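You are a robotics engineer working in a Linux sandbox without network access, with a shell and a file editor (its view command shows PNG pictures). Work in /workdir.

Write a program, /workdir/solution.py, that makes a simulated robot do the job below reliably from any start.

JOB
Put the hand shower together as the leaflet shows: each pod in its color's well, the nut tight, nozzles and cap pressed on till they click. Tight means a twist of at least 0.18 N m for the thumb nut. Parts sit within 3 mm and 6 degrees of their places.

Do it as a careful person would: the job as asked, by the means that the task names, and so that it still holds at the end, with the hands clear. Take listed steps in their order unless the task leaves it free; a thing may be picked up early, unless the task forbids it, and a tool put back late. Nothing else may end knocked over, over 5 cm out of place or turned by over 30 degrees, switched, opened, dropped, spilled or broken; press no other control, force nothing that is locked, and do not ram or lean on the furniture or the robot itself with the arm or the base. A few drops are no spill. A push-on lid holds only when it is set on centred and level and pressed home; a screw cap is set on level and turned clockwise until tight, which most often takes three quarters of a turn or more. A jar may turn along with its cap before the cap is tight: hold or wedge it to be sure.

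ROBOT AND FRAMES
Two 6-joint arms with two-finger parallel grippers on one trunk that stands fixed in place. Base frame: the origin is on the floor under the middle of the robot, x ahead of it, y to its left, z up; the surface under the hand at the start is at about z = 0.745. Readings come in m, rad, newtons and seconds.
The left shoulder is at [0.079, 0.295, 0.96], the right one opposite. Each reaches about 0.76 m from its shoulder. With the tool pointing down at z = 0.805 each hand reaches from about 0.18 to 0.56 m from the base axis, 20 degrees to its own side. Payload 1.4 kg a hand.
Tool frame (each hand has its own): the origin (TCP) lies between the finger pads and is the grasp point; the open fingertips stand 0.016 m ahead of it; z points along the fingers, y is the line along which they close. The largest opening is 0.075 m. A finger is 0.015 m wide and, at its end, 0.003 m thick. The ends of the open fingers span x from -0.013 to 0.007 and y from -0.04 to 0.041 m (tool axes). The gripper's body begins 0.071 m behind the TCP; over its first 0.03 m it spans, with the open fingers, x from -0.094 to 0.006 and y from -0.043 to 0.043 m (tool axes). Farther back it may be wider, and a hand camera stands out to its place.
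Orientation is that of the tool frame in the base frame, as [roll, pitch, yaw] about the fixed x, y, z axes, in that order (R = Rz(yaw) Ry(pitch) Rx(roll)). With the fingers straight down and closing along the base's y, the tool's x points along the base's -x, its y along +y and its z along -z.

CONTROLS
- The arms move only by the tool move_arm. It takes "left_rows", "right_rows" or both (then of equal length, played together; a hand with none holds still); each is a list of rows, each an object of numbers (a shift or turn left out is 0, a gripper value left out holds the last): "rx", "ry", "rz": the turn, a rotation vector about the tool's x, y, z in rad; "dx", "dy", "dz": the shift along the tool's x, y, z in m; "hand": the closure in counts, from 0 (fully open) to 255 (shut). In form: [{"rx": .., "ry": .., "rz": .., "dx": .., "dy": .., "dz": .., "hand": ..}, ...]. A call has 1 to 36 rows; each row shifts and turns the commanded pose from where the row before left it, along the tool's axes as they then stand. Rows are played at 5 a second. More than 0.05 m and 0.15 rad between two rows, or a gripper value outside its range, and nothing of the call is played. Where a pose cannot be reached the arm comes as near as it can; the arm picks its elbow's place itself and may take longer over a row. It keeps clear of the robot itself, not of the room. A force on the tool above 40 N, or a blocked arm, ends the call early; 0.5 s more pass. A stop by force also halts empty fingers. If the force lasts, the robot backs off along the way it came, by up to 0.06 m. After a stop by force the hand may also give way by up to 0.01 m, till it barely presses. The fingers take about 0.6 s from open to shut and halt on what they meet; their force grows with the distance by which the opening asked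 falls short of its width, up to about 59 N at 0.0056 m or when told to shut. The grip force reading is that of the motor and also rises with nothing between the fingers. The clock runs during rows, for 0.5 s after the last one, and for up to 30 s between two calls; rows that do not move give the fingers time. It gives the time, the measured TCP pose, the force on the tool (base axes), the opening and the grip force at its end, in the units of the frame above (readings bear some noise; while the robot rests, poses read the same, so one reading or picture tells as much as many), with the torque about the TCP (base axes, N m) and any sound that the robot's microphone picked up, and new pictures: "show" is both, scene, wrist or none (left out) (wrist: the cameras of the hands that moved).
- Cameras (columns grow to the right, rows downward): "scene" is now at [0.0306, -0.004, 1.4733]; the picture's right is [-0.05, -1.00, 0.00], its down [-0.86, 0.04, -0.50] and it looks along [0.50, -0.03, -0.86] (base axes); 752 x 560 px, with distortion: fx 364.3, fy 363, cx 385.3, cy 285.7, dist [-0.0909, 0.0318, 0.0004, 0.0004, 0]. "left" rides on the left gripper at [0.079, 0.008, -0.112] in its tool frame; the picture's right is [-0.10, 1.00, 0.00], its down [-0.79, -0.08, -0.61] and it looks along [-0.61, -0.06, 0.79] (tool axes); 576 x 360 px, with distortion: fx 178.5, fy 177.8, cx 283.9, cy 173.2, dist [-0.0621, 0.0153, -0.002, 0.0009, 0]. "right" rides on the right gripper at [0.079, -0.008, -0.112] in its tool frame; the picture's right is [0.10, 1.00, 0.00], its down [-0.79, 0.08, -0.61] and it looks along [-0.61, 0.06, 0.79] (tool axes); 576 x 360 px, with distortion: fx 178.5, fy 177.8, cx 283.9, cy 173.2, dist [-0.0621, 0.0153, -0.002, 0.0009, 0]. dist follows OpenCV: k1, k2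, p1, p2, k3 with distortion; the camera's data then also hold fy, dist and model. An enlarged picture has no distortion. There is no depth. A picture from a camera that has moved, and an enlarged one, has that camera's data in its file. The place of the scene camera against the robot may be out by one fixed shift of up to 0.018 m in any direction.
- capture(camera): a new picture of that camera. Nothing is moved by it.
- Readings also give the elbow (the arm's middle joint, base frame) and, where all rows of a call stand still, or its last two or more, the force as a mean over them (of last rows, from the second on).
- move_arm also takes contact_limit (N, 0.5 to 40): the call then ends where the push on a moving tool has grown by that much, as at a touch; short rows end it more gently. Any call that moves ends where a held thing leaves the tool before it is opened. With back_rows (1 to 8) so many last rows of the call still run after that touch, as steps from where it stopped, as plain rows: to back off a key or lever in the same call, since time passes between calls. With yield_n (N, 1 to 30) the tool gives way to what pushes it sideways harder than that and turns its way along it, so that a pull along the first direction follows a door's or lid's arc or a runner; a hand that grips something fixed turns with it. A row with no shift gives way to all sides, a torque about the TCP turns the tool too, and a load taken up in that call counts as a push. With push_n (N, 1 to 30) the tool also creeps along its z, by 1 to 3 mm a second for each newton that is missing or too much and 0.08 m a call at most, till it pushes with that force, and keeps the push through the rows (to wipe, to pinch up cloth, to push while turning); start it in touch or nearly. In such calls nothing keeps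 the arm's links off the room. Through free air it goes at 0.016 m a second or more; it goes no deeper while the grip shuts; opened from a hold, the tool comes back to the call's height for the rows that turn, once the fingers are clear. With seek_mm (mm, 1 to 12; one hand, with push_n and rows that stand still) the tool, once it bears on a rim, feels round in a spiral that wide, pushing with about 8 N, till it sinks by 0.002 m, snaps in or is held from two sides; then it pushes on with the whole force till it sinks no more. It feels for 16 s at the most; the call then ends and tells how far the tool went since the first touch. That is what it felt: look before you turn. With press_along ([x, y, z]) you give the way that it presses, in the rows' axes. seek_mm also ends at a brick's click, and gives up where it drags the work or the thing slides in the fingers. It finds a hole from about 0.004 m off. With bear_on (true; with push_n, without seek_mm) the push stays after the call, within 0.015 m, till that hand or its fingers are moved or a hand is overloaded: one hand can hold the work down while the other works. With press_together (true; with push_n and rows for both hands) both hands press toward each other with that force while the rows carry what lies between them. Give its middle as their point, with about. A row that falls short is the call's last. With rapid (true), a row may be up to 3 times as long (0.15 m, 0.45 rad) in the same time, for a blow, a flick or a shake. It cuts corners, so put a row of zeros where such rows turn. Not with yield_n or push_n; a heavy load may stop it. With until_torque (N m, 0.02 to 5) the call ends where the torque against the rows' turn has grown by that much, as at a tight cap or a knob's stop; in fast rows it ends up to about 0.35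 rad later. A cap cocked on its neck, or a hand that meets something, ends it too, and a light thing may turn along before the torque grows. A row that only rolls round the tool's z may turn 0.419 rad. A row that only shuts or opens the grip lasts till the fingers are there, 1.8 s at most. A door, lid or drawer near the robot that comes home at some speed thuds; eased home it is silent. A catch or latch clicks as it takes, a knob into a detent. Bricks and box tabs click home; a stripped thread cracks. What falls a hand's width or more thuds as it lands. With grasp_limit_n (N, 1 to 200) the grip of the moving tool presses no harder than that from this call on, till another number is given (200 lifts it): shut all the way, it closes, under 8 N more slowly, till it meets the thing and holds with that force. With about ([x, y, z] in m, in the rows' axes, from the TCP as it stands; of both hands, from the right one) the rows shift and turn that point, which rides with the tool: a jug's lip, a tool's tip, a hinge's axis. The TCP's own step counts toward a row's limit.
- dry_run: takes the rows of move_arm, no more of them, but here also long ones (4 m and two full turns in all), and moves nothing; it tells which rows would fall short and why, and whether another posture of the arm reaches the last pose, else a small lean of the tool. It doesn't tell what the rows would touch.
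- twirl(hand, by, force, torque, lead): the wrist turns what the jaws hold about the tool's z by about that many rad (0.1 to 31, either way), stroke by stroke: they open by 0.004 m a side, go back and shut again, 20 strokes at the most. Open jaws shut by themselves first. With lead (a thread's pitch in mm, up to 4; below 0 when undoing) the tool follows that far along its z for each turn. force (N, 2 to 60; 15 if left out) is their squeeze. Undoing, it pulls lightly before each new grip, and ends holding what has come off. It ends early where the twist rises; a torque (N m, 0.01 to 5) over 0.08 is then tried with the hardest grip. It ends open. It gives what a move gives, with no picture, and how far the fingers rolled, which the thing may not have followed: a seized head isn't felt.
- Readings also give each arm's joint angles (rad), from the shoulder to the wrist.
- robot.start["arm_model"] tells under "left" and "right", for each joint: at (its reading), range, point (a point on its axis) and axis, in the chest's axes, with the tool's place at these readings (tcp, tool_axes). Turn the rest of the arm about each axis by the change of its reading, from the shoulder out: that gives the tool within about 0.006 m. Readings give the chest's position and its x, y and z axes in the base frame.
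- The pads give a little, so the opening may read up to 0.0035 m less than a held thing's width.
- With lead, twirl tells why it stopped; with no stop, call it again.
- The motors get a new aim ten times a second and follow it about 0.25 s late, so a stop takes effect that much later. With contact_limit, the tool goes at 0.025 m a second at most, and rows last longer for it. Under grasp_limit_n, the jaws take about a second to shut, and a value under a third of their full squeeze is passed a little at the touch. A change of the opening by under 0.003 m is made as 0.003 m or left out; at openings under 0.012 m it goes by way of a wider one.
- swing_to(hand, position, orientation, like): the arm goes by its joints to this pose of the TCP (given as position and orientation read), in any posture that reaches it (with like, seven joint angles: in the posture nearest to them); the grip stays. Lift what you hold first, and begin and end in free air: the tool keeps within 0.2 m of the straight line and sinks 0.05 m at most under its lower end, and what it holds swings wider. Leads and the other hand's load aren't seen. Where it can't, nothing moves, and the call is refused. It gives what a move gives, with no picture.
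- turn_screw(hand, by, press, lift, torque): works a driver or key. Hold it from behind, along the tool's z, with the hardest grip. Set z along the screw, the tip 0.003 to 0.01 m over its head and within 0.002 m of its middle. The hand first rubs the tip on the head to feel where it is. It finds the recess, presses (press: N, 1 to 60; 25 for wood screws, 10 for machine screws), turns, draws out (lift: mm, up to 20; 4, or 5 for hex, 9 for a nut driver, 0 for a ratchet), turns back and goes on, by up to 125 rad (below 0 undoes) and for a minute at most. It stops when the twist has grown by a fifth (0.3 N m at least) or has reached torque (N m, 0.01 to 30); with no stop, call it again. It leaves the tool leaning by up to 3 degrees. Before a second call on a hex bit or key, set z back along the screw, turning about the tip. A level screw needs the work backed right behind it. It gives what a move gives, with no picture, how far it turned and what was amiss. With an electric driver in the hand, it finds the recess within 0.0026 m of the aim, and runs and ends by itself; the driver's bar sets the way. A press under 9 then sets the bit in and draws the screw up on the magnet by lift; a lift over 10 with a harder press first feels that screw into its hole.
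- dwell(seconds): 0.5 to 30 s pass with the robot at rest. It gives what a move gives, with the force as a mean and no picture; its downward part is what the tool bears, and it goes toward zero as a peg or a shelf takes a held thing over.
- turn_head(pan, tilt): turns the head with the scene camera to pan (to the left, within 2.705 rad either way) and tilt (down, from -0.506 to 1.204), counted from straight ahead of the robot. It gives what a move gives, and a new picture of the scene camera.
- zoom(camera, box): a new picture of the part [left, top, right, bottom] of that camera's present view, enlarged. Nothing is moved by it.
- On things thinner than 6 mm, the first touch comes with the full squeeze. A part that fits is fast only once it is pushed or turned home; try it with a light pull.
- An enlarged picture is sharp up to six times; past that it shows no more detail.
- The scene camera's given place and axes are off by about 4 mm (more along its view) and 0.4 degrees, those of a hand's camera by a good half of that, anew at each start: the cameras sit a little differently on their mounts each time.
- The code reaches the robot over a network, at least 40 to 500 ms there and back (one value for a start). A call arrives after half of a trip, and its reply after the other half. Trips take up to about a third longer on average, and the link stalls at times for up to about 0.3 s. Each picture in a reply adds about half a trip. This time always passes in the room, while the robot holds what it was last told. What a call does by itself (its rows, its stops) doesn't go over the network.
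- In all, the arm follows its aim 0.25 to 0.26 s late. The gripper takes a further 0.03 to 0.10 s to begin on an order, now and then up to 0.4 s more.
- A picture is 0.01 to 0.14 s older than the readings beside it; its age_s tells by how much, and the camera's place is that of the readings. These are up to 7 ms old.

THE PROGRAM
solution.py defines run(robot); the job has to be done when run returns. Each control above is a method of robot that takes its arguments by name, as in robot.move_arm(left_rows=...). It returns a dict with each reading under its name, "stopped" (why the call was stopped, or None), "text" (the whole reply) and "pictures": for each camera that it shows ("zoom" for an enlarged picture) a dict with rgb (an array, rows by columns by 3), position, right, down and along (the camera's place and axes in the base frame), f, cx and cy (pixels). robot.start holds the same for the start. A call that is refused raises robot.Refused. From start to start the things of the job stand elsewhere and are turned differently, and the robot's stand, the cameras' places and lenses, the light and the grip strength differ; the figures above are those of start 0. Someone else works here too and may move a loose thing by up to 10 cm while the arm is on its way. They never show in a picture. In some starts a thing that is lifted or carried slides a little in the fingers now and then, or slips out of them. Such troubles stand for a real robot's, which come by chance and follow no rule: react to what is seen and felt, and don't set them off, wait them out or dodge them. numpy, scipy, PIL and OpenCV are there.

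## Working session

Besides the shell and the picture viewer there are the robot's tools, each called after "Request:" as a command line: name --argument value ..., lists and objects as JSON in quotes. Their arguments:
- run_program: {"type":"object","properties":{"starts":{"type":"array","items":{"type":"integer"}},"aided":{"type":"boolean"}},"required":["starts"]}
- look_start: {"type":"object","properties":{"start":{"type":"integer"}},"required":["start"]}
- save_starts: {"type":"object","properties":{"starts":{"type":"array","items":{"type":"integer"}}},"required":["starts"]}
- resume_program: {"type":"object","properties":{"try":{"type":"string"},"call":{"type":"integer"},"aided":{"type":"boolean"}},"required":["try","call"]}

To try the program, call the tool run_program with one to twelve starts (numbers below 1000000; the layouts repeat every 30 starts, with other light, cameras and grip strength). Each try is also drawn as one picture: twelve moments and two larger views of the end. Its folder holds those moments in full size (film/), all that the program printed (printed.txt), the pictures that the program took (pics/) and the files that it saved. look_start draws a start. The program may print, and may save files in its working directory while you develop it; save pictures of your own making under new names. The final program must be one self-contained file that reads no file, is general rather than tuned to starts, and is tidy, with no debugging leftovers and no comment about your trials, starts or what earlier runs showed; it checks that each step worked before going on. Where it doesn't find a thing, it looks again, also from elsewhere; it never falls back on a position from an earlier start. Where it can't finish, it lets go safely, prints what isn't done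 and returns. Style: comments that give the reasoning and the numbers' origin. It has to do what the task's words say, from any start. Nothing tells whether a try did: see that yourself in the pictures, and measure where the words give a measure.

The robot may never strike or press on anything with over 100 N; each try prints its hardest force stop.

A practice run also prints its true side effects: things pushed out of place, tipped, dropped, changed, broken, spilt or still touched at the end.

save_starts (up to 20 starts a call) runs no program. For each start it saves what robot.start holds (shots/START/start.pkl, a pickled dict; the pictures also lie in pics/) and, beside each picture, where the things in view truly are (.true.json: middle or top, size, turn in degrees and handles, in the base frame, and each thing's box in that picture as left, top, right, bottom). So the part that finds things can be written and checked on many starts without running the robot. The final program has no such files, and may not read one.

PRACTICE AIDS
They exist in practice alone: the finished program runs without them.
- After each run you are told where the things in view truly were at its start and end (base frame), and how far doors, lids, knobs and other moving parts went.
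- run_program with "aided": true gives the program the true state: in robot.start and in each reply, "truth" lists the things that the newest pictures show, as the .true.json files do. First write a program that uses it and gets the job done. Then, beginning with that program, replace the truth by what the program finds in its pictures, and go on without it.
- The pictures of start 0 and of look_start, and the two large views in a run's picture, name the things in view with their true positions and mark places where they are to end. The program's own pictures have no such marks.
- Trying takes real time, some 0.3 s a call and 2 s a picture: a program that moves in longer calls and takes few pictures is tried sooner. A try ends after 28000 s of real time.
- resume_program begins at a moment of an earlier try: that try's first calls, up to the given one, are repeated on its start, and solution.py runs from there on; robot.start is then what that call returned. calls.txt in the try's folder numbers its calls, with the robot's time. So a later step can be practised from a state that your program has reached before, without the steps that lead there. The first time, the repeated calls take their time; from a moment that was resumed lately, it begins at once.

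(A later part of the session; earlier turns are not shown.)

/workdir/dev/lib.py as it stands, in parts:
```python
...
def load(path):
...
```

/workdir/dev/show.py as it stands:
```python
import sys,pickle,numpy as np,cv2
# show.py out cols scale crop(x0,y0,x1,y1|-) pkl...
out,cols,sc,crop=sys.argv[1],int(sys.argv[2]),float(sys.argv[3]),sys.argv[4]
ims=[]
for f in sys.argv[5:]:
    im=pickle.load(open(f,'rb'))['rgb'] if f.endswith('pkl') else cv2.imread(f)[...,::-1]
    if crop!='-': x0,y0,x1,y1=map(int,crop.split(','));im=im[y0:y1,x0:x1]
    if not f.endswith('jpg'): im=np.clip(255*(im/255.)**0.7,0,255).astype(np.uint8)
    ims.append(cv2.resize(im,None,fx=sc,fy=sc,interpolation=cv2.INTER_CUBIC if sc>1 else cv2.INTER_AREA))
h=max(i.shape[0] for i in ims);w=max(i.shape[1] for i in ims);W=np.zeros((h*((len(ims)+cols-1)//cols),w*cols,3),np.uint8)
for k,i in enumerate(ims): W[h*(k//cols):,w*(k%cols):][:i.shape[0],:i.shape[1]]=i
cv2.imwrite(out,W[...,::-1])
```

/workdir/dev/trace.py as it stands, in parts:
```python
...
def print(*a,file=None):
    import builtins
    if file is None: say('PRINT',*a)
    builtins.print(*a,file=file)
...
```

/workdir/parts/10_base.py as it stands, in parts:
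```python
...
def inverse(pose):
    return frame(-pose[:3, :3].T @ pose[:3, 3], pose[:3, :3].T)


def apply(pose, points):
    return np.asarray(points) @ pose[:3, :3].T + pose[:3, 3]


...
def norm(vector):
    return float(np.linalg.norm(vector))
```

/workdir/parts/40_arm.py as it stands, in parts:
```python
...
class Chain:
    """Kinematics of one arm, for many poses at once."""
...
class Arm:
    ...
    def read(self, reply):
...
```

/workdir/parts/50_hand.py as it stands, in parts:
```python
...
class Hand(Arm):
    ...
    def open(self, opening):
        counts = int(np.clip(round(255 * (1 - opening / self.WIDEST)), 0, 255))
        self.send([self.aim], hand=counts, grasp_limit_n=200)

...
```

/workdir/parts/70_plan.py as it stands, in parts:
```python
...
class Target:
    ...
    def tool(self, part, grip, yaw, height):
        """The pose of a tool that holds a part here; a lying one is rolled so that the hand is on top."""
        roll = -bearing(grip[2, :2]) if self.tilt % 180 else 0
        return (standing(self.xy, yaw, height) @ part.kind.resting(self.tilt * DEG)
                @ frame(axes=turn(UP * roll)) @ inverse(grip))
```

```bash
cd /workdir && cat parts/35_overview.py; cat dev/e41.py; cat dev/trace.py | head -150
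```

```text
# ---------------------------------------------------------------- finding things on the table

def disc(radius):
    return cv2.getStructuringElement(cv2.MORPH_ELLIPSE, (2 * radius + 1,) * 2)


class Overview(Picture):
    """Pictures taken from one place, redrawn as if the camera looked straight down.

    A pixel is a millimetre of the table, and level circles are round wherever they lie.
    """
    NEAR_RIGHT, FAR_LEFT = np.array([0.15, -0.7]), np.array([0.95, 0.7])     # beyond all reach
    PLACES = FAR_LEFT - np.dstack(np.mgrid[:800, :1400]) * MM                # that the pixels show

    def __init__(self, shots, correction=np.eye(4), bare=None):
        lenses = [Lens(shot) for shot in shots]
        self.eye = (correction @ lenses[0].pose)[:3, 3]
        ground = np.insert(self.PLACES, 2, TABLE, axis=2)
        rgb = cover = 0
        for shot, lens in zip(shots, lenses):
            pixels = lens.project(apply(inverse(correction @ lens.pose), ground)).astype(np.float32)
            weight = np.minimum(pixels, lens.size - 1 - pixels).min(2, keepdims=True).clip(0, 10)
            rgb += weight * cv2.remap(shot['rgb'], pixels, None, cv2.INTER_LINEAR)
            cover += weight
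        cy, cx = (self.FAR_LEFT - self.eye[:2]) / MM
        super().__init__(dict(rgb=rgb / np.maximum(cover, 1e-6), position=self.eye, cx=cx, cy=cy,
                              right=(0, -1, 0), down=(-1, 0, 0), along=(0, 0, -1),
                              f=(self.eye[2] - TABLE) / MM))
        self.bare = self.bare_table() if bare is None else bare

    def bare_table(self):
        """A mask of the smooth patches in front of the robot."""
        # Soft shadows and grain stay under 2 % from pixel to pixel.
        sharp, soft = (cv2.GaussianBlur(self.rgb, (0, 0), blur) + 20 for blur in (1.2, 3))
        rough = (np.abs(sharp / soft - 1).max(2) > 0.02).astype(np.uint8)
        count, patch = cv2.connectedComponents(1 - cv2.dilate(rough, disc(3)))
        ahead = (np.abs(self.PLACES - (0.48, 0)) < (0.1, 0.3)).all(2)
        table = np.bincount(patch[ahead], minlength=count) > 3000
        table[0] = False
        return table[patch].astype(np.uint8)

    def rounds(self, shape, count):
        """The places where a shape's widest circles are likeliest to lie."""
        score = 0
        for _, _, radius, height in shape.circles[shape.circles[:, 2] > 0.9 * shape.rim()[0]]:
            # What is above the table seems larger, and farther from the spot under the camera.
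            scale = 1 / (1 - height * MM / (self.eye[2] - TABLE))
            x, y = np.meshgrid(*[np.arange(-int(scale * radius) - 4, int(scale * radius) + 5)] * 2)
            band = np.exp(-((np.hypot(x, y) - scale * radius) / (1 + radius / 50)) ** 2)
            doubled = ray(2 * np.arctan2(y, x)) * band / band.sum()
            seen = sum(cv2.filter2D(self.grain[..., i], -1, doubled[i]) for i in (0, 1))
            score += cv2.warpAffine(seen, np.c_[np.eye(2) / scale, self.centre * (1 - 1 / scale)],
                                    tuple(self.size))
        rows, columns = np.nonzero((score >= cv2.dilate(score, np.ones((13, 13)))) & (score > 0.15))
        best = np.argsort(-score[rows, columns])[:count]
        return self.PLACES[rows[best], columns[best]]

    def best_yaw(self, part):
        """The yaw at which most of the picture's edges run along a part's."""
        edges = part.shape.edges(UP)
        solids = part.shape.tubes[:, [0, 1, 5]] * MM

        def agreement(yaw):
            pose = inverse(self.pose) @ standing(part.xy, yaw)
            # The body's wells look alike in three yaws, but its handle cannot lie on bare table.
            covered = self.sample(self.bare, self.project(apply(pose, solids))) == 0
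            return self.nearest_edges(*self.trace(pose, *edges), 2)[1].sum() * covered.mean()

        return max(np.arange(360 // part.kind.symmetry) * DEG, key=agreement)

    def plausible(self, part):
        """Whether a part has bare table beside it, and its kind's colour against that."""
        pose, (radius, height) = inverse(self.pose) @ standing(part.xy), part.kind.shape.rim()
        beside = self.circles(pose, radius + np.array([14, 20, 26]), height / 2)
        bare = self.sample(self.bare, beside)[:, 0] > 0
        if bare.mean() < 0.15:
            return False
        if part.kind.colour is CHROME:
            return True
        table = self.tint(beside[bare])
        seen = self.tint(self.circles(pose, (radius / 2, radius - 3, radius - 1.5), height)) / table
        due = np.array(part.kind.colour)
        vivid = norm(due / due.mean() - 1)
        # Glare pales a colour by up to a half. Brightness varies more; it only tells black from
        # white, and on a table that is bright itself, white is hardly brighter.
        return (norm(seen / seen.mean() - due / due.mean()) < 0.15 + 0.5 * vivid
                and (vivid > 0.1 or (seen.mean() < 0.8 if due.mean() < 1 else seen.mean() > 0.97)))

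    def rate(self, part, doubt):
        """Fit a part: corrects its place, and gives the share of its edges that are found."""
        def pose_of(x):
            # The camera's height is not exact either: things seem nearer or farther than they are.
            farther = x[3] * (np.r_[part.xy, TABLE] - self.eye)
            return inverse(self.pose) @ shifted(part.corrected(x), farther)

        match = self.fit(part.shape, pose_of, np.diag([doubt, doubt, 4 * DEG, 0.012]) ** 2, starts=1)
        part.xy, part.yaw = part.xy + match.x[:2], part.yaw + match.x[2]
        return match.quality * self.plausible(part)

    def candidates(self, kind, shape):
        """Places at which the picture has a kind's round outline and colour, as upright parts."""
        for xy in self.rounds(shape, 8 if kind.radius > 20 else 40):
            part = Part(kind, xy, shape=shape)
            if self.plausible(part):
                if kind.symmetry:
                    part.yaw = self.best_yaw(part)
                yield part

    def find(self, kinds, body_shape, vacant):
        """The body and parts of these kinds; of two that claim one place the better fit wins.

        A doubtful fit counts less at the `vacant` places, where a closer look has found nothing.
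        """
        wanted, found = [SHOWER, *kinds], []

        def is_new(part):
            return part.kind in wanted and all(norm(part.xy - other.xy) / MM > other.kind.radius + 4
                                               for other in found)

        def accept(claims, least):
            # Large parts go first, because small circles are found on them too.
            for quality, part in sorted(claims, key=lambda claim: (claim[1].kind.radius < 20, -claim[0])):
                if quality > least and is_new(part):
                    wanted.remove(part.kind)
                    found.append(part)

        candidates = [part for kind in dict.fromkeys(wanted)
                      for part in self.candidates(kind, body_shape if kind is SHOWER else kind.shape)]
        claims = [(self.rate(part, 1.5 * MM), part) for part in candidates]
        accept([claim for claim in claims if not claim[1].kind.rests], 0.36)
        accept(claims, 0.55)
        # What is still missing may have fallen over.
        accept([(self.rate(stance, 3 * MM) - 0.08 * sum(norm(part.xy - xy) < 0.02 for xy in vacant), stance)
                for part in candidates if is_new(part) for stance in part.stances()], 0.36)
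        return found

    def ground(self, parts):
        """A map of the distance to the table's edge, and tubes for the unknown things on it."""
        bare = cv2.dilate(self.bare, disc(6))
        top = cv2.fillConvexPoly(np.zeros_like(bare), cv2.convexHull(cv2.findNonZero(bare)), 1)
        unknown = top * (1 - bare)
        for part in parts:
            for x, y, _, radius, height in part.tubes():
                skin = [(*(x, y) + (radius + 12 * MM) * ray(angle), z)
                        for angle in np.arange(12) * np.pi / 6 for z in (TABLE, height)]
                outline = self.project(apply(inverse(self.pose), skin)).astype(np.int32)
                cv2.fillConvexPoly(unknown, cv2.convexHull(outline), 0)
        depth = cv2.distanceTransform(cv2.morphologyEx(unknown, cv2.MORPH_OPEN, disc(8)), cv2.DIST_L2, 5)
        # Their heights are not seen. They are taken to rise as steeply as the leaflet, to its height.
        cells = np.s_[::16, ::16]
        inside = depth[cells] > 3
        tops = TABLE + np.minimum(0.04 + 2.5 * depth[cells][inside] * MM, 0.27)
        others = np.c_[self.PLACES[cells][inside], np.tile((0, 10 * MM), (len(tops), 1)), tops]
        return cv2.distanceTransform(top, cv2.DIST_L2, 5) * MM, others

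    def well_colours(self, body):
        """The kind of pod that belongs in each of the body's wells."""
        poses = [inverse(self.pose) @ body.pose @ frame((*well * MM, 0)) for well in WELLS]
        seen = np.log([self.tint(self.circles(pose, (15.8, 16.4), WELL_TOP)) for pose in poses])
        return min(itertools.permutations(PODS),
                   key=lambda pods: np.var(seen - np.log([pod.colour for pod in pods]), axis=0).sum())


def run(robot):
    job=restore(robot,'/workdir/runs/036_start32/ck_596.pkl');T=job.table;spy=job.robot
    def tell(tag,hand):
        r=spy.capture(camera=hand.side);print(tag,[(np.round(t['centre'],4).tolist(),t['tilt']) for t in r['truth'] if 'cap' in t['name']],handstate(hand))
    cap=T.loose[0]
    for want in (90,85,80):
        try:
            hand=job.hands[1];way=job.planner.grasps(hand,cap)[0][1:]
            try: job.approach(hand,cap,job.planner.grasp(cap,*way))
            except Tipped as e: print(e)
            if cap.tilt!=180: break
            for tg in job.free_spots(cap,[hand],(),90):
                ch=job.planner.transfer(cap,tg)
                if ch: break
            hand=ch[0];job.take(hand,cap,ch[1]);yaw=job.over(hand,tg);tg.tilt=want;tell('over',hand)
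            hand.move(tg.tool(cap,hand.grip,yaw,8*MM),step=10*MM);tell('8mm',hand)
            for k in range(6):
                hand.dip(3*MM,Hand.TIP);tell('dip',hand)
                if hand.force[2]>3: break
            cap.xy=apply(hand.carried,cap.kind.waist)[:2];cap.tilt=90;cap.yaw=bearing(hand.carried[:2,2])
            hand.open(hand.width+9*MM);hand.held=None;tell('open',hand)
            hand.lift(40*MM);tell('lifted',hand)
            job.sight(hand,cap,8*MM,any_way_up=True)
        except (Trouble,Tipped) as e: print('T',e)
import re,copy,pickle,os,time,functools,traceback
np.set_printoptions(precision=1,suppress=True,linewidth=200,floatmode='fixed')
_log=open('log.txt','w',buffering=1);_state=dict(calls=0,clock=0,pics=0,depth=0,truth=None)
os.makedirs('fit',exist_ok=True)
def say(*a): print('%3d %5.0f'%(_state['calls'],_state['clock']),' '*_state['depth'],*a,file=_log)
class Spy:
    def __init__(s,r): s._r=r;s.start=r.start;s.Refused=r.Refused
    def __getattr__(s,n):
        f=getattr(s._r,n)
        def g(**k):
            r=f(**k);_state['calls']+=1;_state['clock']=r.get('clock',_state['clock'])
            if r.get('truth'): _state['truth']=r['truth']
            if r.get('pictures'): _state['pics']+=1
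            if r.get('stopped'): say('STOPPED',r['stopped'])
            if r.get('heard') and n in ('zoom','capture'): say('HEARD in',n,r['heard'])
            odd=[l for l in r['text'].splitlines() if not re.match(r'(left|right)(_(position|orientation|force|mean force|wrist_torque|width|grip_force|joint angles|elbow):| joints allow)|clock|chest|head |truth|stops so far|picture',l)] if n not in('zoom','capture') else []
            if odd: say('TEXT',n,odd,[k for k in r if not k.startswith(('left','right','clock','chest','head ','stopped','text','pictures','heard'))])
            return r
        return g
def short(v):
    if isinstance(v,Hand): return v.side
    if isinstance(v,Part): return '%s@%s%s'%(v.kind.name,v.xy*1e3,'/%d'%v.tilt if v.tilt else '')
    if isinstance(v,Kind): return v.name
    if isinstance(v,Seat): return v.kind.name
    if isinstance(v,Target): return 'T%s/%d'%(v.xy*1e3,v.tilt)
    if isinstance(v,np.ndarray) and v.shape==(4,4): return str((v[:3,3]-[0,0,TABLE])*1e3)
    if isinstance(v,np.ndarray) and v.ndim==1 and len(v)<4 and abs(v).max()<1: return str(v*1e3)
    if isinstance(v,float): return '%.4g'%v
    if isinstance(v,(list,tuple)): return '('+','.join(short(x) for x in v[:4])+')'
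    return str(v)[:40]
def traced(cls,names,after=None):
    for n in names.split():
        if not hasattr(cls,n): continue
        def mk(f,n):
            @functools.wraps(f)
            def g(self,*a,**k):
                if not after: say(n,*map(short,a))
                _state['depth']+=1
                try: r=f(self,*a,**k)
                except Exception as e:
                    _state['depth']-=1;say('!!',n,repr(e)[:150]);raise
                _state['depth']-=1
                if after: say(n,*after(self,a,r))
                return r
            return g
        setattr(cls,n,mk(getattr(cls,n),n))
def handstate(h):
    r=h.reply;s='tcp%s'%((h.true[:3,3]-[0,0,TABLE])*1e3)
    if h.held: s+=' foot%s lean %.1f'%((h.carried[:3,3]-[0,0,TABLE])*1e3,lean(h.carried)/DEG)
    return s+' F%s Mz %.2f w %.1f'%(np.array(r.get(h.side+'_mean force',r[h.side+'_force'])),r[h.side+'_wrist_torque'][2],h.width*1e3)
_fit=Picture.fit
def fit(self,shape,pose_of,cov,hidden=None,blind=None,**k):
    m=_fit(self,shape,pose_of,cov,hidden,blind,**k);_state['match']=m
    if self.size[0]<1000 and not _state.get('quiet'):
        if not hasattr(self,'im'): self.im=np.clip(255*(self.rgb/255.)**0.7,0,255).astype(np.uint8);self.n=0;self.name='fit/%03d'%_state['calls'];self.rec=[]
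        T=pose_of(m.x);P,D=shape.edges(inverse(T)[:3,3])
        if hidden is not None: P=P[~hidden(T,P)]
        col=[(0,255,0),(255,0,255),(255,255,0),(0,255,255)][self.n%4]
        for u in self.project(apply(T,P))[::2]: cv2.circle(self.im,tuple(int(round(a*16)) for a in u),10,col,-1,cv2.LINE_AA,4)
        cv2.putText(self.im,'%s q%.2f'%(self.name[4:],m.quality),(4,14+14*self.n),0,0.45,col,1,cv2.LINE_AA);self.n+=1
        cv2.imwrite(self.name+'.jpg',self.im[...,::-1],[cv2.IMWRITE_JPEG_QUALITY,92])
        self.rec.append(dict(T=T,x=m.x,cov=cov,q=m.quality,T0=pose_of(0*m.x),hand=_state.get('hand')))
        pickle.dump(dict(pic=_state['pics'],f=self.focal,c=self.centre,rgb=self.rgb.astype(np.uint8),rec=self.rec,truth=_state['truth']),open(self.name+'.pkl','wb'))
    return m
Picture.fit=fit
_stances=Part.stances
_rec=Hand.recognise
def recognise(self,picture,part):
    _state['quiet']=1
    try: return _rec(self,picture,part)
    finally: _state['quiet']=0
Hand.recognise=recognise
_screens=Hand.screens
def screens(self,picture,with_held,**k):
    _state['hand']=dict(side=self.side,width=self.width,mount=self.mount,grip=self.grip,held=self.held and self.held.kind.name,true=self.true,with_held=with_held)
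    return _screens(self,picture,with_held,**k)
Hand.screens=screens
def _view(s): cv2.imwrite('fit/view%03d.jpg'%_state['calls'],s.rgb[...,::-1].astype(np.uint8));return ''
def _m(): m=_state['match'];return 'q%.2f'%m.quality
traced(Job,'survey register approach take put ferry place_body assemble slides_home clicks_home peek tighten drag erect withdraw tamp')
traced(Hand,'inspect',lambda s,a,r:(a[2].kind.name,_m(),_state['match'].x*[1e3,1e3,1e3,1/DEG],'model h %.1f'%a[2].height))
traced(Overview,'find',lambda s,a,r:(_view(s),len(r),*map(short,r)))
traced(Job,'travel',lambda s,a,r:(a[0].side,'to',short(a[1]),handstate(a[0])))
traced(Hand,'move',lambda s,a,r:('to',short(a[-1]),handstate(s)))
traced(Hand,'inch',lambda s,a,r:(a[0]*1e3,handstate(s)))
traced(Hand,'shut press twist stir dip',lambda s,a,r:(*map(short,a),handstate(s)))
traced(Hand,'recognise',lambda s,a,r:(r,a[1].tilt,'%.0f'%(a[1].yaw/DEG)))
traced(Picture,'busyness',lambda s,a,r:(a[1],'%.2f'%r))
traced(Job,'gauge',lambda s,a,r:(r[0]*1e3,'h %.1f'%(r[1]*1e3),handstate(a[0])))
traced(Hand,'calibrate',lambda s,a,r:(_m(),_state['match'].x*1e3))
traced(Hand,'measure',lambda s,a,r:(a[1].kind.name,_m(),'dx',_state['match'].x*[1e3,1e3,1/DEG,1e3,1e3,1e3,1/DEG,1/DEG,1/DEG],'at',a[1].xy*1e3,'%.1f'%(a[1].yaw/DEG),'err',s.error*[1e3,1e3,1e3,1/DEG,1/DEG,1/DEG]))
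traced(Hand,'feel',lambda s,a,r:(_m(),'dx',_state['match'].x*np.repeat([1e3,1/DEG],3),'grip',s.grip[:3,3]*1e3))
_moves=[];_follow=Arm.follow
def follow(self,path,settle=True,**o):
    if 1: return _follow(self,path,settle,**o)
    d=dict(side=self.side,q0=self.q,aim0=self.aim,path=np.array(path),aims=self.leads(path),settle=settle,held=getattr(self,'held',None) and self.held.kind.name,call=_state['calls'])
    _follow(self,path,settle,**o);d.update(q=self.q,J=self.jacobian);_moves.append(d);pickle.dump(_moves,open('moves.pkl','wb'))
Arm.follow=follow
_KINDS=[SHOWER,*PODS,SPACER,PLATE,WHEEL,FRONT,THUMB,SPRAY,COVER]
def _enc(v,memo):
    if isinstance(v,Kind): return ('K',_KINDS.index(v))
    if isinstance(v,Hand) and memo.get('top'): return ('H',v.side)
    if isinstance(v,(Part,Shape,Table,Seat)):
        if id(v) in memo: return ('R',id(v))
        memo[id(v)]=1;return ('O',type(v).__name__,id(v),{k:_enc(x,memo) for k,x in vars(v).items()})
    if isinstance(v,(list,tuple,set)): return ('L',type(v).__name__,[_enc(x,memo) for x in v])
    if isinstance(v,dict): return ('D',[(_enc(k,memo),_enc(x,memo)) for k,x in v.items()])
    return ('V',v)
def _dec(e,memo):
    t=e[0]
    if t=='K': return _KINDS[e[1]]
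    if t=='H': return memo[e[1]]
    if t=='R': return memo[e[1]]
    if t=='O':
        o=object.__new__(globals()[e[1]]);memo[e[2]]=o;e[1]=='Part' and setattr(o,'tilt',0);vars(o).update({k:_dec(x,memo) for k,x in e[3].items()});return o
    if t=='L': return dict(list=list,tuple=tuple,set=set)[e[1]](_dec(x,memo) for x in e[2])
    if t=='D': return {_dec(k,memo):_dec(x,memo) for k,x in e[1]}
    return e[1]
def checkpoint(job,tag=''):
    memo=dict(top=1);st={k:v for k,v in job.robot.start.items() if k!='pictures'}
    st['pictures']={c:{**p,'rgb':np.zeros((*p['rgb'].shape[:2],0))} for c,p in job.robot.start['pictures'].items()}
    job.table.inland=job.table.inland.astype(np.float16);d=dict(start=st,job={k:_enc(v,memo) for k,v in vars(job).items() if k not in('robot','hands','planner','scout')},
      hands=[{k:_enc(v,memo) for k,v in vars(h).items() if k not in('robot','reply','chain','lens')} for h in job.hands])
    pickle.dump(d,open('ck_%d.pkl'%_state['calls'],'wb'));say('CHECKPOINT',tag)
def restore(robot,path):
    d=pickle.load(open(path,'rb'));spy=Spy(robot);spy.start=d['start'];job=Job(spy);memo={h.side:h for h in job.hands}
    for k,e in d['job'].items():
        v=_dec(e,memo)
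        if k=='table': vars(job.table).update(vars(v))
        else: setattr(job,k,v)
    r=spy.dwell(seconds=0.5)
    for h,hd in zip(job.hands,d['hands']): vars(h).update({k:_dec(e,memo) for k,e in hd.items()});h.read(r)
    return job


_persist=Job.persist
def persist(self,step):
    _persist(self,step);checkpoint(self,step.__name__+' '+(self.seats[-1].kind.name if self.seats else ''))
Job.persist=persist
def print(*a,file=None):
    import builtins
    if file is None: say('PRINT',*a)
    builtins.print(*a,file=file)
_run=run
def run(robot):
    try: _run(Spy(robot))
    except Exception: say(traceback.format_exc()[-900:]);raise
```

```bash
cd /workdir && ls runs | tail -20 && sed -n 1,60p runs/037_start32/log.txt && ls runs/037_start32 runs/037_start32/film runs/037_start32/pics | head -80
```

```text
034_start172
034_start173
034_start178
034_start179
034_start185
034_start186
034_start188
034_start190
034_start192
035_start32
035_start34
035_start37
035_start41
035_start5
035_start9
036_start32
036_start34
036_start5
036_start9
037_start32
  1  1268  approach right cap@[ 511.4 -411.8] [ 512.4 -412.1   19.5]
  3  1277   travel right to [ 512.4 -412.1   57.5] tcp[ 512.4 -408.6   55.4] F[-0.7  0.1 -0.8] Mz -0.02 w 29.6
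  5  1278    busyness 11.5 1.00
  5  1278   recognise True 180 -0
  5  1278   measure cap q0.82 dx [-5.4  7.0  0.0  0.7 -0.8  4.2 -0.0  0.2 -0.0] at [ 506.0 -404.8] 0.0 err [10.4 -3.2 -2.9 -1.1  0.3 -2.2]
  5  1278  !! approach Tipped('the cap lies 180 degrees from upright')
  5  1278  PRINT the cap lies 180 degrees from upright
  5  1278  take right cap@[ 506.0 -404.8]/180 (-0.2297,0.8727,1)
  5  1278   approach right cap@[ 506.0 -404.8]/180 [ 499.2 -403.2   17.4]
  6  1286    travel right to [ 455.1 -393.0   55.4] tcp[ 452.2 -390.8   50.4] F[-0.6 -0.1 -1.9] Mz 0.04 w 39.5
  8  1286     busyness 0 0.99
  8  1286    recognise False 180 0
  8  1286    measure cap q0.66 dx [ 0.4 -2.7 -0.0 -0.6  3.2  3.1 -0.4  1.1  0.5] at [ 506.4 -407.6] 0.0 err [ 9.8 -0.0  0.2 -1.4  1.4 -1.7]
  9  1293   move to [ 499.5 -406.0   17.4] tcp[ 499.6 -402.7   16.2] F[-0.2  0.3 -0.1] Mz 0.01 w 39.5
 10  1293   measure cap q0.61 dx [-0.7  0.1 -0.0  2.0 -0.3 -0.5  0.2  0.1 -0.0] at [ 505.7 -407.4] 0.0 err [11.8 -0.3 -0.3 -1.3  1.5 -1.7]
 11  1296   move to [ 498.8 -408.0   18.2] tcp[ 498.2 -403.2   16.2] F[ 0.5  1.3 -0.5] Mz 0.00 w 39.5
 12  1296   measure cap q0.57 dx [ 0.1 -0.5 -0.0 -0.0  0.3 -0.1 -0.0  0.0  0.0] at [ 505.7 -407.9] 0.0 err [11.8  0.0 -0.4 -1.3  1.6 -1.7]
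 13  1299   inch [ 0.5 -3.0] tcp[ 497.2 -406.3   15.9] F[0.0 0.2 0.1] Mz 0.01 w 39.5
 14  1301   shut tcp[ 497.2 -406.5   16.0] F[ 0.0  0.5 -0.2] Mz 0.01 w 23.8
 15  1303   move to [ 497.2 -406.5   61.0] tcp[ 501.0 -405.1   65.6] foot[ 509.4 -407.1   64.1] lean 179.3 F[-1.0  0.1 -0.2] Mz 0.00 w 23.8
 16  1303   feel q0.60 dx [ 0.0  0.0  0.8  0.0  0.1 -0.6] grip [-4.4  0.1  8.3]
 17  1310  travel right to [ 484.9 -360.0   71.7] tcp[ 487.5 -355.6   80.0] foot[ 487.7 -353.5   70.8] lean 90.0 F[-3.0  1.6  0.4] Mz 0.00 w 23.8
 18  1310  PRINT over [([0.475, -0.348, 0.812], 91)] tcp[ 487.5 -355.6   80.0] foot[ 487.7 -353.5   70.8] lean 90.0 F[-3.0  1.6  0.4] Mz 0.00 w 23.8
 19  1312  move to [ 484.9 -360.0   29.7] tcp[ 490.1 -354.8   38.6] foot[ 490.4 -352.8   29.4] lean 90.1 F[-0.2 -0.1  1.7] Mz 0.01 w 23.8
 20  1312  PRINT 8mm [([0.478, -0.347, 0.771], 91)] tcp[ 490.1 -354.8   38.6] foot[ 490.4 -352.8   29.4] lean 90.1 F[-0.2 -0.1  1.7] Mz 0.01 w 23.8
 21  1314  dip 0.003 [ 1.0  0.0 15.5] tcp[ 490.0 -354.9   38.5] foot[ 490.3 -352.9   29.3] lean 90.1 F[-0.6  1.2  2.7] Mz 0.05 w 23.8
 22  1314  PRINT dip [([0.478, -0.347, 0.771], 91)] tcp[ 490.0 -354.9   38.5] foot[ 490.3 -352.9   29.3] lean 90.1 F[-0.6  1.2  2.7] Mz 0.05 w 23.8
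 23  1316  dip 0.003 [ 1.0  0.0 15.5] tcp[ 489.9 -354.8   38.3] foot[ 490.2 -352.8   29.1] lean 90.1 F[0.1 0.8 2.9] Mz 0.07 w 23.8
 24  1316  PRINT dip [([0.478, -0.347, 0.77], 91)] tcp[ 489.9 -354.8   38.3] foot[ 490.2 -352.8   29.1] lean 90.1 F[0.1 0.8 2.9] Mz 0.07 w 23.8
 25  1318  dip 0.003 [ 1.0  0.0 15.5] tcp[ 490.0 -354.7   38.2] foot[ 490.3 -352.7   29.0] lean 89.9 F[-0.5  1.5  3.6] Mz 0.06 w 23.8
 26  1318  PRINT dip [([0.478, -0.347, 0.77], 91)] tcp[ 490.0 -354.7   38.2] foot[ 490.3 -352.7   29.0] lean 89.9 F[-0.5  1.5  3.6] Mz 0.06 w 23.8
 27  1321  dip 0.003 [ 1.0  0.0 15.5] tcp[ 490.0 -354.6   37.8] foot[ 490.3 -352.6   28.6] lean 90.0 F[-0.2  1.3  4.6] Mz 0.11 w 23.8
 28  1321  PRINT dip [([0.478, -0.347, 0.77], 91)] tcp[ 490.0 -354.6   37.8] foot[ 490.3 -352.6   28.6] lean 90.0 F[-0.2  1.3  4.6] Mz 0.11 w 23.8
 30  1322  PRINT open [([0.476, -0.329, 0.752], 180)] tcp[ 487.1 -353.3   31.9] F[-0.1  1.1  3.0] Mz 0.07 w 32.7
 31  1324  move to [ 487.1 -353.3   71.9] tcp[ 485.4 -350.1   71.0] F[ 0.1 -0.2 -0.6] Mz 0.00 w 32.7
 32  1324  PRINT lifted [([0.476, -0.329, 0.752], 180)] tcp[ 485.4 -350.1   71.0] F[ 0.1 -0.2 -0.6] Mz 0.00 w 32.7
 33  1324   busyness 0 1.00
 33  1324  recognise True 180 91
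 33  1324  measure cap q0.91 dx [-1.8 12.4 -0.0  0.6 -7.2 -2.1 -0.1 -0.7  0.4] at [ 488.4 -332.2] 90.6 err [12.4 -7.2 -2.5 -1.4  0.9 -1.3]
 33  1324  PRINT T the cap lies 180 degrees from upright
 33  1324  approach right cap@[ 488.4 -332.2]/180 [ 489.4 -332.3   18.0]
 34  1332   travel right to [ 489.4 -332.3   56.0] tcp[ 490.7 -329.4   54.7] F[-0.4  0.1 -0.2] Mz 0.01 w 32.7
 36  1333    busyness 0 1.00
 36  1333   recognise False 180 91
 36  1333   measure cap q0.83 dx [-0.6 -0.9 -0.0  0.8  1.4  0.3  0.1  0.0 -0.0] at [ 487.9 -333.1] 90.6 err [13.1 -5.9 -2.2 -1.3  0.9 -1.4]
 36  1333  take right cap@[ 487.9 -333.1]/180 (-1.648,0.8727,1)
 36  1333   approach right cap@[ 487.9 -333.1]/180 [ 480.9 -332.7   17.4]
 37  1340    travel right to [ 435.7 -329.7   55.4] tcp[ 430.0 -328.8   50.8] F[-0.3 -0.2 -2.1] Mz -0.03 w 38.8
 39  1341     busyness 0 1.00
 39  1341    recognise False 180 91
 39  1341    measure cap q0.65 dx [ 0.5 -1.9 -0.0 -0.8  3.0  2.2 -0.2  0.5  0.5] at [ 488.4 -335.0] 90.6 err [12.3 -2.9 -0.1 -1.5  1.4 -0.8]
 40  1347   move to [ 481.4 -334.5   17.4] tcp[ 482.4 -330.3   15.5] F[ 0.4  0.5 -0.7] Mz 0.05 w 38.8
 41  1347   measure cap q0.62 dx [-0.6 -0.3 -0.0  2.0  0.7 -0.5  0.0  0.1  0.1] at [ 487.8 -335.2] 90.6 err [14.3 -2.2 -0.6 -1.5  1.4 -0.8]
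 42  1350   move to [ 480.1 -337.6   18.8] tcp[ 480.2 -332.4   16.8] F[-0.5  0.0 -0.7] Mz 0.02 w 38.8
 43  1350   measure cap q0.61 dx [-0.1 -0.2 -0.0 -0.0  0.1  0.0  0.0  0.0  0.0] at [ 487.7 -335.4] 90.6 err [14.3 -2.0 -0.5 -1.4  1.4 -0.7]
 44  1354   inch [ 0.2 -2.6] tcp[ 479.9 -335.4   16.9] F[ 0.4  0.4 -0.9] Mz 0.04 w 38.8
 45  1355   shut tcp[ 480.0 -335.5   17.0] F[ 0.3  0.0 -0.3] Mz 0.02 w 23.8
 46  1357   move to [ 480.0 -335.5   62.0] tcp[ 482.0 -333.0   65.8] foot[ 489.7 -333.6   63.4] lean 179.2 F[-0.6 -2.4  1.0] Mz 0.03 w 23.8
 47  1357   feel q0.54 dx [ 3.8  0.5 -5.1  0.1 -0.5 -1.5] grip [0.8 0.6 2.4]
 47  1357  PRINT T the cap cannot be set down as it is held
runs/037_start32:
calls.txt
film
film.png
fit
log.txt
pics
printed.txt
solution.py

runs/037_start32/film:
00_0s.png
01_64s.png
02_103s.png
03_149s.png
04_223s.png
05_325s.png
06_411s.png
07_576s.png
08_805s.png
09_1059s.png
10_1177s.png
11_1362s.png

runs/037_start32/pics:
649_zoom.json
649_zoom.png
654_zoom.json
654_zoom.png
657_zoom.json
657_zoom.png
659_zoom.json
659_zoom.png
661_zoom.json
661_zoom.png
665_zoom.json
665_zoom.png
668_right.json
668_right.png
670_right.json
670_right.png
672_right.json
672_right.png
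674_right.json
674_right.png
676_right.json
676_right.png
678_right.json
678_right.png
680_right.json
680_right.png
682_right.json
682_right.png
683_zoom.json
683_zoom.png
686_zoom.json
686_zoom.png
689_zoom.json
689_zoom.png
691_zoom.json
691_zoom.png
693_zoom.json
693_zoom.png
697_zoom.json
697_zoom.png
700_zoom.json
700_zoom.png
```

```bash
cd /workdir && cat dev/mock.py | head -120; cat dev/lib.py; cat build.py
```

```text
import glob,pickle,sys,time,json,os,traceback
exec(''.join(open(f).read() for f in sorted(glob.glob('/workdir/parts/*.py'))))
np.set_printoptions(precision=0,suppress=True,linewidth=200)
say=lambda *a:None;handstate=lambda h:''
K={'body':SHOWER,'white':PODS[0],'black':PODS[1],'orange':PODS[2],'spacer':SPACER,'spreader':PLATE,'rotor':WHEEL,'face':FRONT,'nozzle':SPRAY,'nut':THUMB,'cap':COVER}
S={}
def send(self,aims,rest=0,hand=None,**o):
    for a in np.atleast_2d(aims):
        q0=self.q;self.q=np.clip(self.q,a-self.PLAY[0],a-self.PLAY[1]);S['rows']+=1
        if S.get('screw'): S['turn']+=abs(self.q[5]-q0[5])
    S['rows']+=rest+4;self.aim=a.copy();(self.pose,),(self.jacobian,)=self.chain.forward(self.q)
    self.twist=0.05+max(0,S['turn']-38)*0.46
    if hand is not None:
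        j=S['job'];self.width=0.075*(1-hand/255)
        if hand==255: self.width=min(j.table.loose+[j.table.body],key=lambda p:norm(p.xy-self.true[:2,3])-p.kind.offset*MM).kind.width*MM if not(j.seats and j.seats[-1].kind is THUMB and S['turn']<38.6 and norm(j.table.body.xy-self.true[:2,3])<.02) else .0266
Arm.send=send
Arm.anchor=lambda s:setattr(s,"aim",s.q)
Hand.recognise=lambda *a:False
Hand.look=lambda s,p:S.__setitem__('rows',S['rows']+4);Hand.measure=Hand.feel=lambda *a:True;Hand.inspect=lambda *a:np.zeros(2)
def calibrate(s): s.calibrated=True
Hand.calibrate=calibrate
def press(s,f): s.clicked=True
Hand.press=press
def clicks_home(self,hand,seat):
    self.align(hand,seat,(seat.height+6)*MM);return True
Job.clicks_home=clicks_home
_follow=Arm.follow
def follow(s,p,settle=True,push=0,**o):
    S['screw']=push>5;_follow(s,p,settle,0,**o);S['screw']=0
Arm.follow=follow
_drag=Handler.drag
def drag(self,part):
    h=min(self.hands,key=lambda h:norm(part.xy-h.hub));w=self.planner.dragging(h,part,.08)
    S['log']+=' DRAG:%s %.3f %s'%(part.kind.name[:3],norm(part.xy-h.hub),w and np.array(w)/DEG);_drag(self,part)
Handler.drag=drag
def survey(self):
    self.park()
    if self.table.body: return
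    T=S['truth'];P=[]
    for t in T:
        for w,k in K.items():
            if w in t['name']:
                p=Part(k,t['centre'][:2],t['yaw']*DEG)
                if k is SHOWER: p.xy-=0.0745*ray(p.yaw);self.table.body=p
                else: self.table.loose.append(p)
    self.well_colours=PODS
    f=f"/workdir/runs/019_start{S['n']+60}/survey.pkl"
    if os.path.exists(f):
        ov=Overview(pickle.load(open(f,'rb'))['tiles']);F=ov.find(ORDER,BODY,[]);self.table.inland,self.table.others=ov.ground(F)
        self.table.others[:,:2]+=self.table.body.xy-[p for p in F if p.kind is SHOWER][0].xy
    else: self.table.inland=np.tile((0.95-np.arange(800)*MM-min(t['centre'][0] for t in T)+.04)[:,None],(1,1400))
Handler.survey=survey
_take=Handler.take
def take(self,hand,part,way):
    S['log']+=' %s:%s%d'%(part.kind.name[:3],hand.side[0],round(way[1]/DEG));_take(self,hand,part,way)
Handler.take=take
_init=Handler.__init__
def init(self,r): _init(self,r);S['job']=self
Handler.__init__=init
def print(*a): S['log']+=' ['+' '.join(map(str,a))+']'
if os.environ.get('TIP'):
    def run(R):
        j=Job(R);j.survey();rng=np.random.default_rng(S['n'])
        for p in [p for p in j.table.loose if p.kind.rests]:
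            if min(norm(p.xy-h.hub) for h in j.hands)>0.6: continue
            p.tilt=int(rng.choice(p.kind.rests));p.yaw=rng.uniform(0,6.28);S['log']+='\n   %s %d:'%(p.kind.name,p.tilt)
            try: j.ferry(p,j.hands)
            except Trouble as e: print(e)
    _put=Handler.put
    def put(self,hand,t):
        S['log']+='>%d'%t.tilt;_put(self,hand,t);S['log']+='(%d)'%(180-lean(hand.true)/DEG)
    Handler.put=put
for n in map(int,sys.argv[1:]):
    class R:
        start=pickle.load(open(f'/workdir/shots/{n}/start.pkl','rb'))
        class Refused(Exception): pass
    S.update(n=n,rows=0,turn=0,log='',truth=json.load(open(f'/workdir/shots/{n}/pics/000_scene.true.json'))['things']);t=time.time()
    try: run(R)
    except Exception: traceback.print_exc()
    sys.stdout.write('%d robot %.0fs cpu %.0fs body %s %s\n'%(n,S['rows']/5,time.time()-t,S['job'].table.body.xy*1e3,S['log']));sys.stdout.flush()
import glob,pickle,sys,json
exec(''.join(open(f).read() for f in sorted(glob.glob('/workdir/parts/*.py'))))
np.set_printoptions(precision=3,suppress=True,linewidth=200)
say=lambda *a:None;handstate=lambda h:''
_src=open('/workdir/dev/trace.py').read()
exec(_src[_src.index('_KINDS='):_src.index('def checkpoint')])
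def load(path):
    d=pickle.load(open(path,'rb'))
    class R:
        start=d['start']
        class Refused(Exception): pass
    job=Job(R);memo={h.side:h for h in job.hands}
    for k,e in d['job'].items():
        v=_dec(e,memo)
        if k=='table': vars(job.table).update(vars(v))
        else: setattr(job,k,v)
    for h,hd in zip(job.hands,d['hands']): vars(h).update({k:_dec(e,memo) for k,e in hd.items()})
    return job
import sys,glob,re
# usage: build.py [final] [extra files appended]
args=sys.argv[1:]; final='final' in args
src=''.join(open(f).read() for f in sorted(glob.glob('parts/*.py')))
if final: src=''.join(l for l in src.splitlines(True) if '# DEV' not in l)
for f in args:
    if f.endswith('.py'): src+='\n\n'+open(f).read()
open('solution.py','w').write(src)
compile(src,'solution.py','exec'); print(len(src.splitlines()),'lines')
```

```bash
cd /workdir && python3 -c "
from PIL import Image
for n in ['10_1177s','11_1362s']: print(Image.open('runs/037_start32/film/'+n+'.png').size)
"; ./py dev/show.py v/a.png 2 1.0 - runs/037_start32/film/10_1177s.png runs/037_start32/film/11_1362s.png runs/037_start32/pics/670_right.png runs/037_start32/pics/682_right.png; grep -i -n "shade" runs/037_start32/*.txt | head; cat shots/2/pics/000_scene.true.json | python3 -c "
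import json,sys
for t in json.load(sys.stdin)['things']: print(t)" | cut -c1-260
```

```text
(640, 400)
(640, 400)
{'name': 'hand shower body', 'centre': [0.515, -0.021, 0.783], 'size': [0.259, 0.11, 0.076], 'yaw': -84.0, 'tilt': 0, 'foot_top_z': [0.745, 0.821], 'box': [373, 220, 420, 269]}
{'name': 'white filter pod', 'centre': [0.273, 0.134, 0.758], 'size': [0.028, 0.028, 0.026], 'yaw': 12.0, 'tilt': 0, 'foot_top_z': [0.745, 0.771], 'box': [329, 335, 346, 354]}
{'name': 'black filter pod', 'centre': [0.251, -0.074, 0.758], 'size': [0.028, 0.028, 0.026], 'yaw': -8.0, 'tilt': 0, 'foot_top_z': [0.745, 0.771], 'box': [443, 363, 462, 383]}
{'name': 'orange filter pod', 'centre': [0.353, 0.454, 0.758], 'size': [0.028, 0.028, 0.026], 'yaw': -110.0, 'tilt': 0, 'foot_top_z': [0.745, 0.771], 'box': [178, 274, 198, 293]}
{'name': 'spacer ring', 'centre': [0.533, 0.233, 0.754], 'size': [0.109, 0.109, 0.019], 'yaw': 104.0, 'tilt': 0, 'foot_top_z': [0.745, 0.764], 'box': [293, 208, 343, 246]}
{'name': 'spreader plate', 'centre': [0.275, 0.234, 0.754], 'size': [0.086, 0.086, 0.017], 'yaw': 96.0, 'tilt': 0, 'foot_top_z': [0.745, 0.762], 'box': [262, 315, 310, 361]}
{'name': 'rotor', 'centre': [0.525, 0.426, 0.752], 'size': [0.046, 0.046, 0.014], 'yaw': 5.0, 'tilt': 0, 'foot_top_z': [0.745, 0.758], 'box': [219, 208, 230, 226]}
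{'name': 'face plate', 'centre': [0.527, -0.282, 0.76], 'size': [0.11, 0.11, 0.03], 'yaw': -180.0, 'tilt': 0, 'foot_top_z': [0.745, 0.775], 'box': [534, 234, 591, 283]}
{'name': 'spray nozzle', 'centre': [0.298, -0.046, 0.754], 'size': [0.022, 0.022, 0.017], 'yaw': 163.0, 'tilt': 0, 'foot_top_z': [0.745, 0.762], 'box': [432, 339, 445, 352]}
{'name': 'spray nozzle', 'centre': [0.364, -0.276, 0.754], 'size': [0.022, 0.022, 0.017], 'yaw': 62.0, 'tilt': 0, 'foot_top_z': [0.745, 0.762], 'box': [557, 323, 571, 336]}
{'name': 'spray nozzle', 'centre': [0.354, 0.128, 0.754], 'size': [0.022, 0.022, 0.017], 'yaw': 104.0, 'tilt': 0, 'foot_top_z': [0.745, 0.762], 'box': [344, 299, 355, 312]}
{'name': 'spray nozzle', 'centre': [0.356, -0.207, 0.754], 'size': [0.022, 0.022, 0.017], 'yaw': 27.0, 'tilt': 0, 'foot_top_z': [0.745, 0.762], 'box': [521, 322, 534, 335]}
{'name': 'thumb nut', 'centre': [0.396, -0.022, 0.754], 'size': [0.027, 0.027, 0.018], 'yaw': -5.0, 'tilt': 0, 'foot_top_z': [0.745, 0.763], 'box': [428, 290, 438, 305]}
{'name': 'center cap', 'centre': [0.26, -0.235, 0.752], 'size': [0.025, 0.025, 0.015], 'yaw': -161.0, 'tilt': 0, 'foot_top_z': [0.745, 0.76], 'box': [534, 374, 551, 389]}
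```

View /workdir/v/a.png

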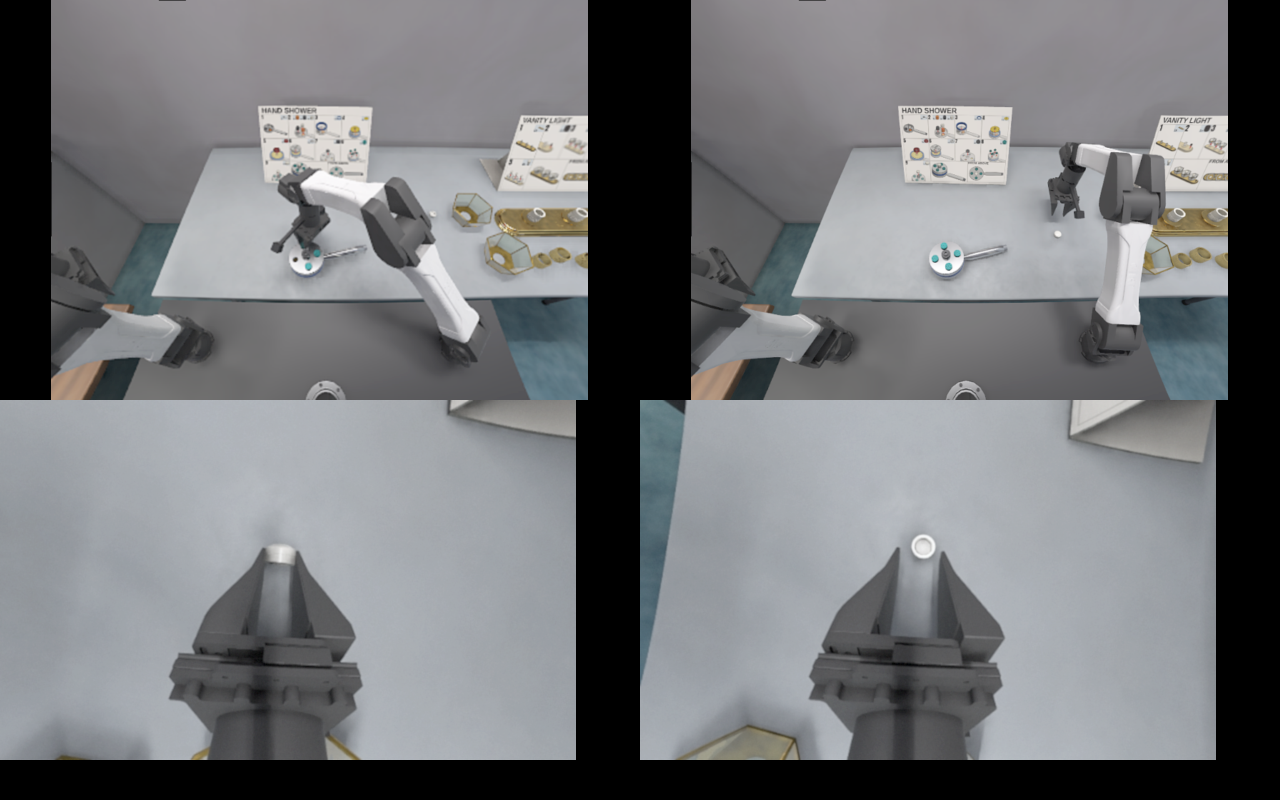

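```bash
cd /workdir && cat > dev/m1.py <<'E'
exec(open('/workdir/dev/lib.py').read())
st=pickle.load(open('/workdir/shots/0/start.pkl','rb'))
for side in ('left','right'):
    c=Chain(st,side);inv=inverse(c.tool)
    print(side,apply(inv,c.point)*1e3,c.axis@c.tool[:3,:3])
job=load('/workdir/runs/036_start32/ck_596.pkl');h=job.hands[1]
print(h.mount)
o=job.table.others
m=np.linalg.norm(o[:,:2]-(0.5,-0.535),axis=1)<0.09
print(o[m])
E
./py dev/m1.py; sed -n 1,40p runs/037_start32/calls.txt | cut -c1-200 | tail -5; ./py dev/show.py v/a.png 1 2.5 130,180,450,360 runs/037_start32/pics/682_right.png
```

```text
left [[ 271.416   78.859   54.534]
 [ 251.892   74.203   13.688]
 [ 200.225   63.014 -244.968]
 [ -44.086    0.522 -240.307]
 [ -82.239   -9.868 -166.306]
 [ -43.996   -0.03  -131.008]] [[ 0.004 -0.007  1.   ]
 [-0.248  0.969  0.008]
 [-0.248  0.969  0.008]
 [-0.248  0.969  0.008]
 [-0.969 -0.248  0.   ]
 [-0.    -0.    -1.   ]]
right [[ 206.687 -228.233   55.584]
 [ 191.698 -214.706   14.768]
 [ 141.721 -170.705 -240.656]
 [ -44.188   -0.234 -240.314]
 [ -73.137   26.687 -166.25 ]
 [ -43.968   -0.021 -131.013]] [[-0.007 -0.001 -1.   ]
 [ 0.676  0.737 -0.005]
 [ 0.676  0.737 -0.005]
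 [ 0.676  0.737 -0.005]
 [ 0.737 -0.676 -0.   ]
 [ 0.     0.     1.   ]]
[[ 0.101 -0.786 -0.61   0.079]
 [ 0.995  0.081  0.061 -0.004]
 [ 0.002 -0.613  0.79  -0.112]
 [ 0.     0.     0.     1.   ]]
[[ 0.582 -0.532  0.     0.01   0.801]
 [ 0.582 -0.548  0.     0.01   0.835]
 [ 0.582 -0.564  0.     0.01   0.87 ]
 [ 0.566 -0.532  0.     0.01   0.823]
 [ 0.566 -0.548  0.     0.01   0.857]
 [ 0.566 -0.564  0.     0.01   0.889]
 [ 0.566 -0.58   0.     0.01   0.923]
 [ 0.566 -0.596  0.     0.01   0.935]
 [ 0.55  -0.516  0.     0.01   0.808]
 [ 0.55  -0.532  0.     0.01   0.839]
 [ 0.55  -0.548  0.     0.01   0.874]
 [ 0.55  -0.564  0.     0.01   0.911]
 [ 0.55  -0.58   0.     0.01   0.945]
 [ 0.55  -0.596  0.     0.01   0.973]
 [ 0.534 -0.516  0.     0.01   0.821]
 [ 0.534 -0.532  0.     0.01   0.858]
 [ 0.534 -0.548  0.     0.01   0.894]
 [ 0.534 -0.564  0.     0.01   0.927]
 [ 0.534 -0.58   0.     0.01   0.962]
 [ 0.534 -0.596  0.     0.01   0.962]
 [ 0.534 -0.612  0.     0.01   0.946]
 [ 0.518 -0.5    0.     0.01   0.799]
 [ 0.518 -0.516  0.     0.01   0.837]
 [ 0.518 -0.532  0.     0.01   0.872]
 [ 0.518 -0.548  0.     0.01   0.909]
 [ 0.518 -0.564  0.     0.01   0.936]
 [ 0.518 -0.58   0.     0.01   0.928]
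 [ 0.518 -0.596  0.     0.01   0.923]
 [ 0.518 -0.612  0.     0.01   0.914]
 [ 0.502 -0.5    0.     0.01   0.806]
 [ 0.502 -0.516  0.     0.01   0.839]
 [ 0.502 -0.532  0.     0.01   0.873]
 [ 0.502 -0.548  0.     0.01   0.908]
 [ 0.502 -0.564  0.     0.01   0.897]
 [ 0.502 -0.58   0.     0.01   0.888]
 [ 0.502 -0.596  0.     0.01   0.882]
 [ 0.502 -0.612  0.     0.01   0.876]
 [ 0.486 -0.516  0.     0.01   0.822]
 [ 0.486 -0.532  0.     0.01   0.856]
 [ 0.486 -0.548  0.     0.01   0.872]
 [ 0.486 -0.564  0.     0.01   0.86 ]
 [ 0.486 -0.58   0.     0.01   0.848]
 [ 0.486 -0.596  0.     0.01   0.842]
 [ 0.486 -0.612  0.     0.01   0.836]
 [ 0.47  -0.516  0.     0.01   0.801]
 [ 0.47  -0.532  0.     0.01   0.827]
 [ 0.47  -0.548  0.     0.01   0.834]
 [ 0.47  -0.564  0.     0.01   0.82 ]
 [ 0.47  -0.58   0.     0.01   0.809]
 [ 0.47  -0.596  0.     0.01   0.803]
 [ 0.47  -0.612  0.     0.01   0.796]
 [ 0.454 -0.532  0.     0.01   0.803]
 [ 0.454 -0.548  0.     0.01   0.799]
 [ 0.438 -0.532  0.     0.01   0.795]]
36 81.2 s zoom
37 81.3 s zoom
38 81.5 s zoom
39 96.1 s swing_to
40 103.0 s move_arm
```

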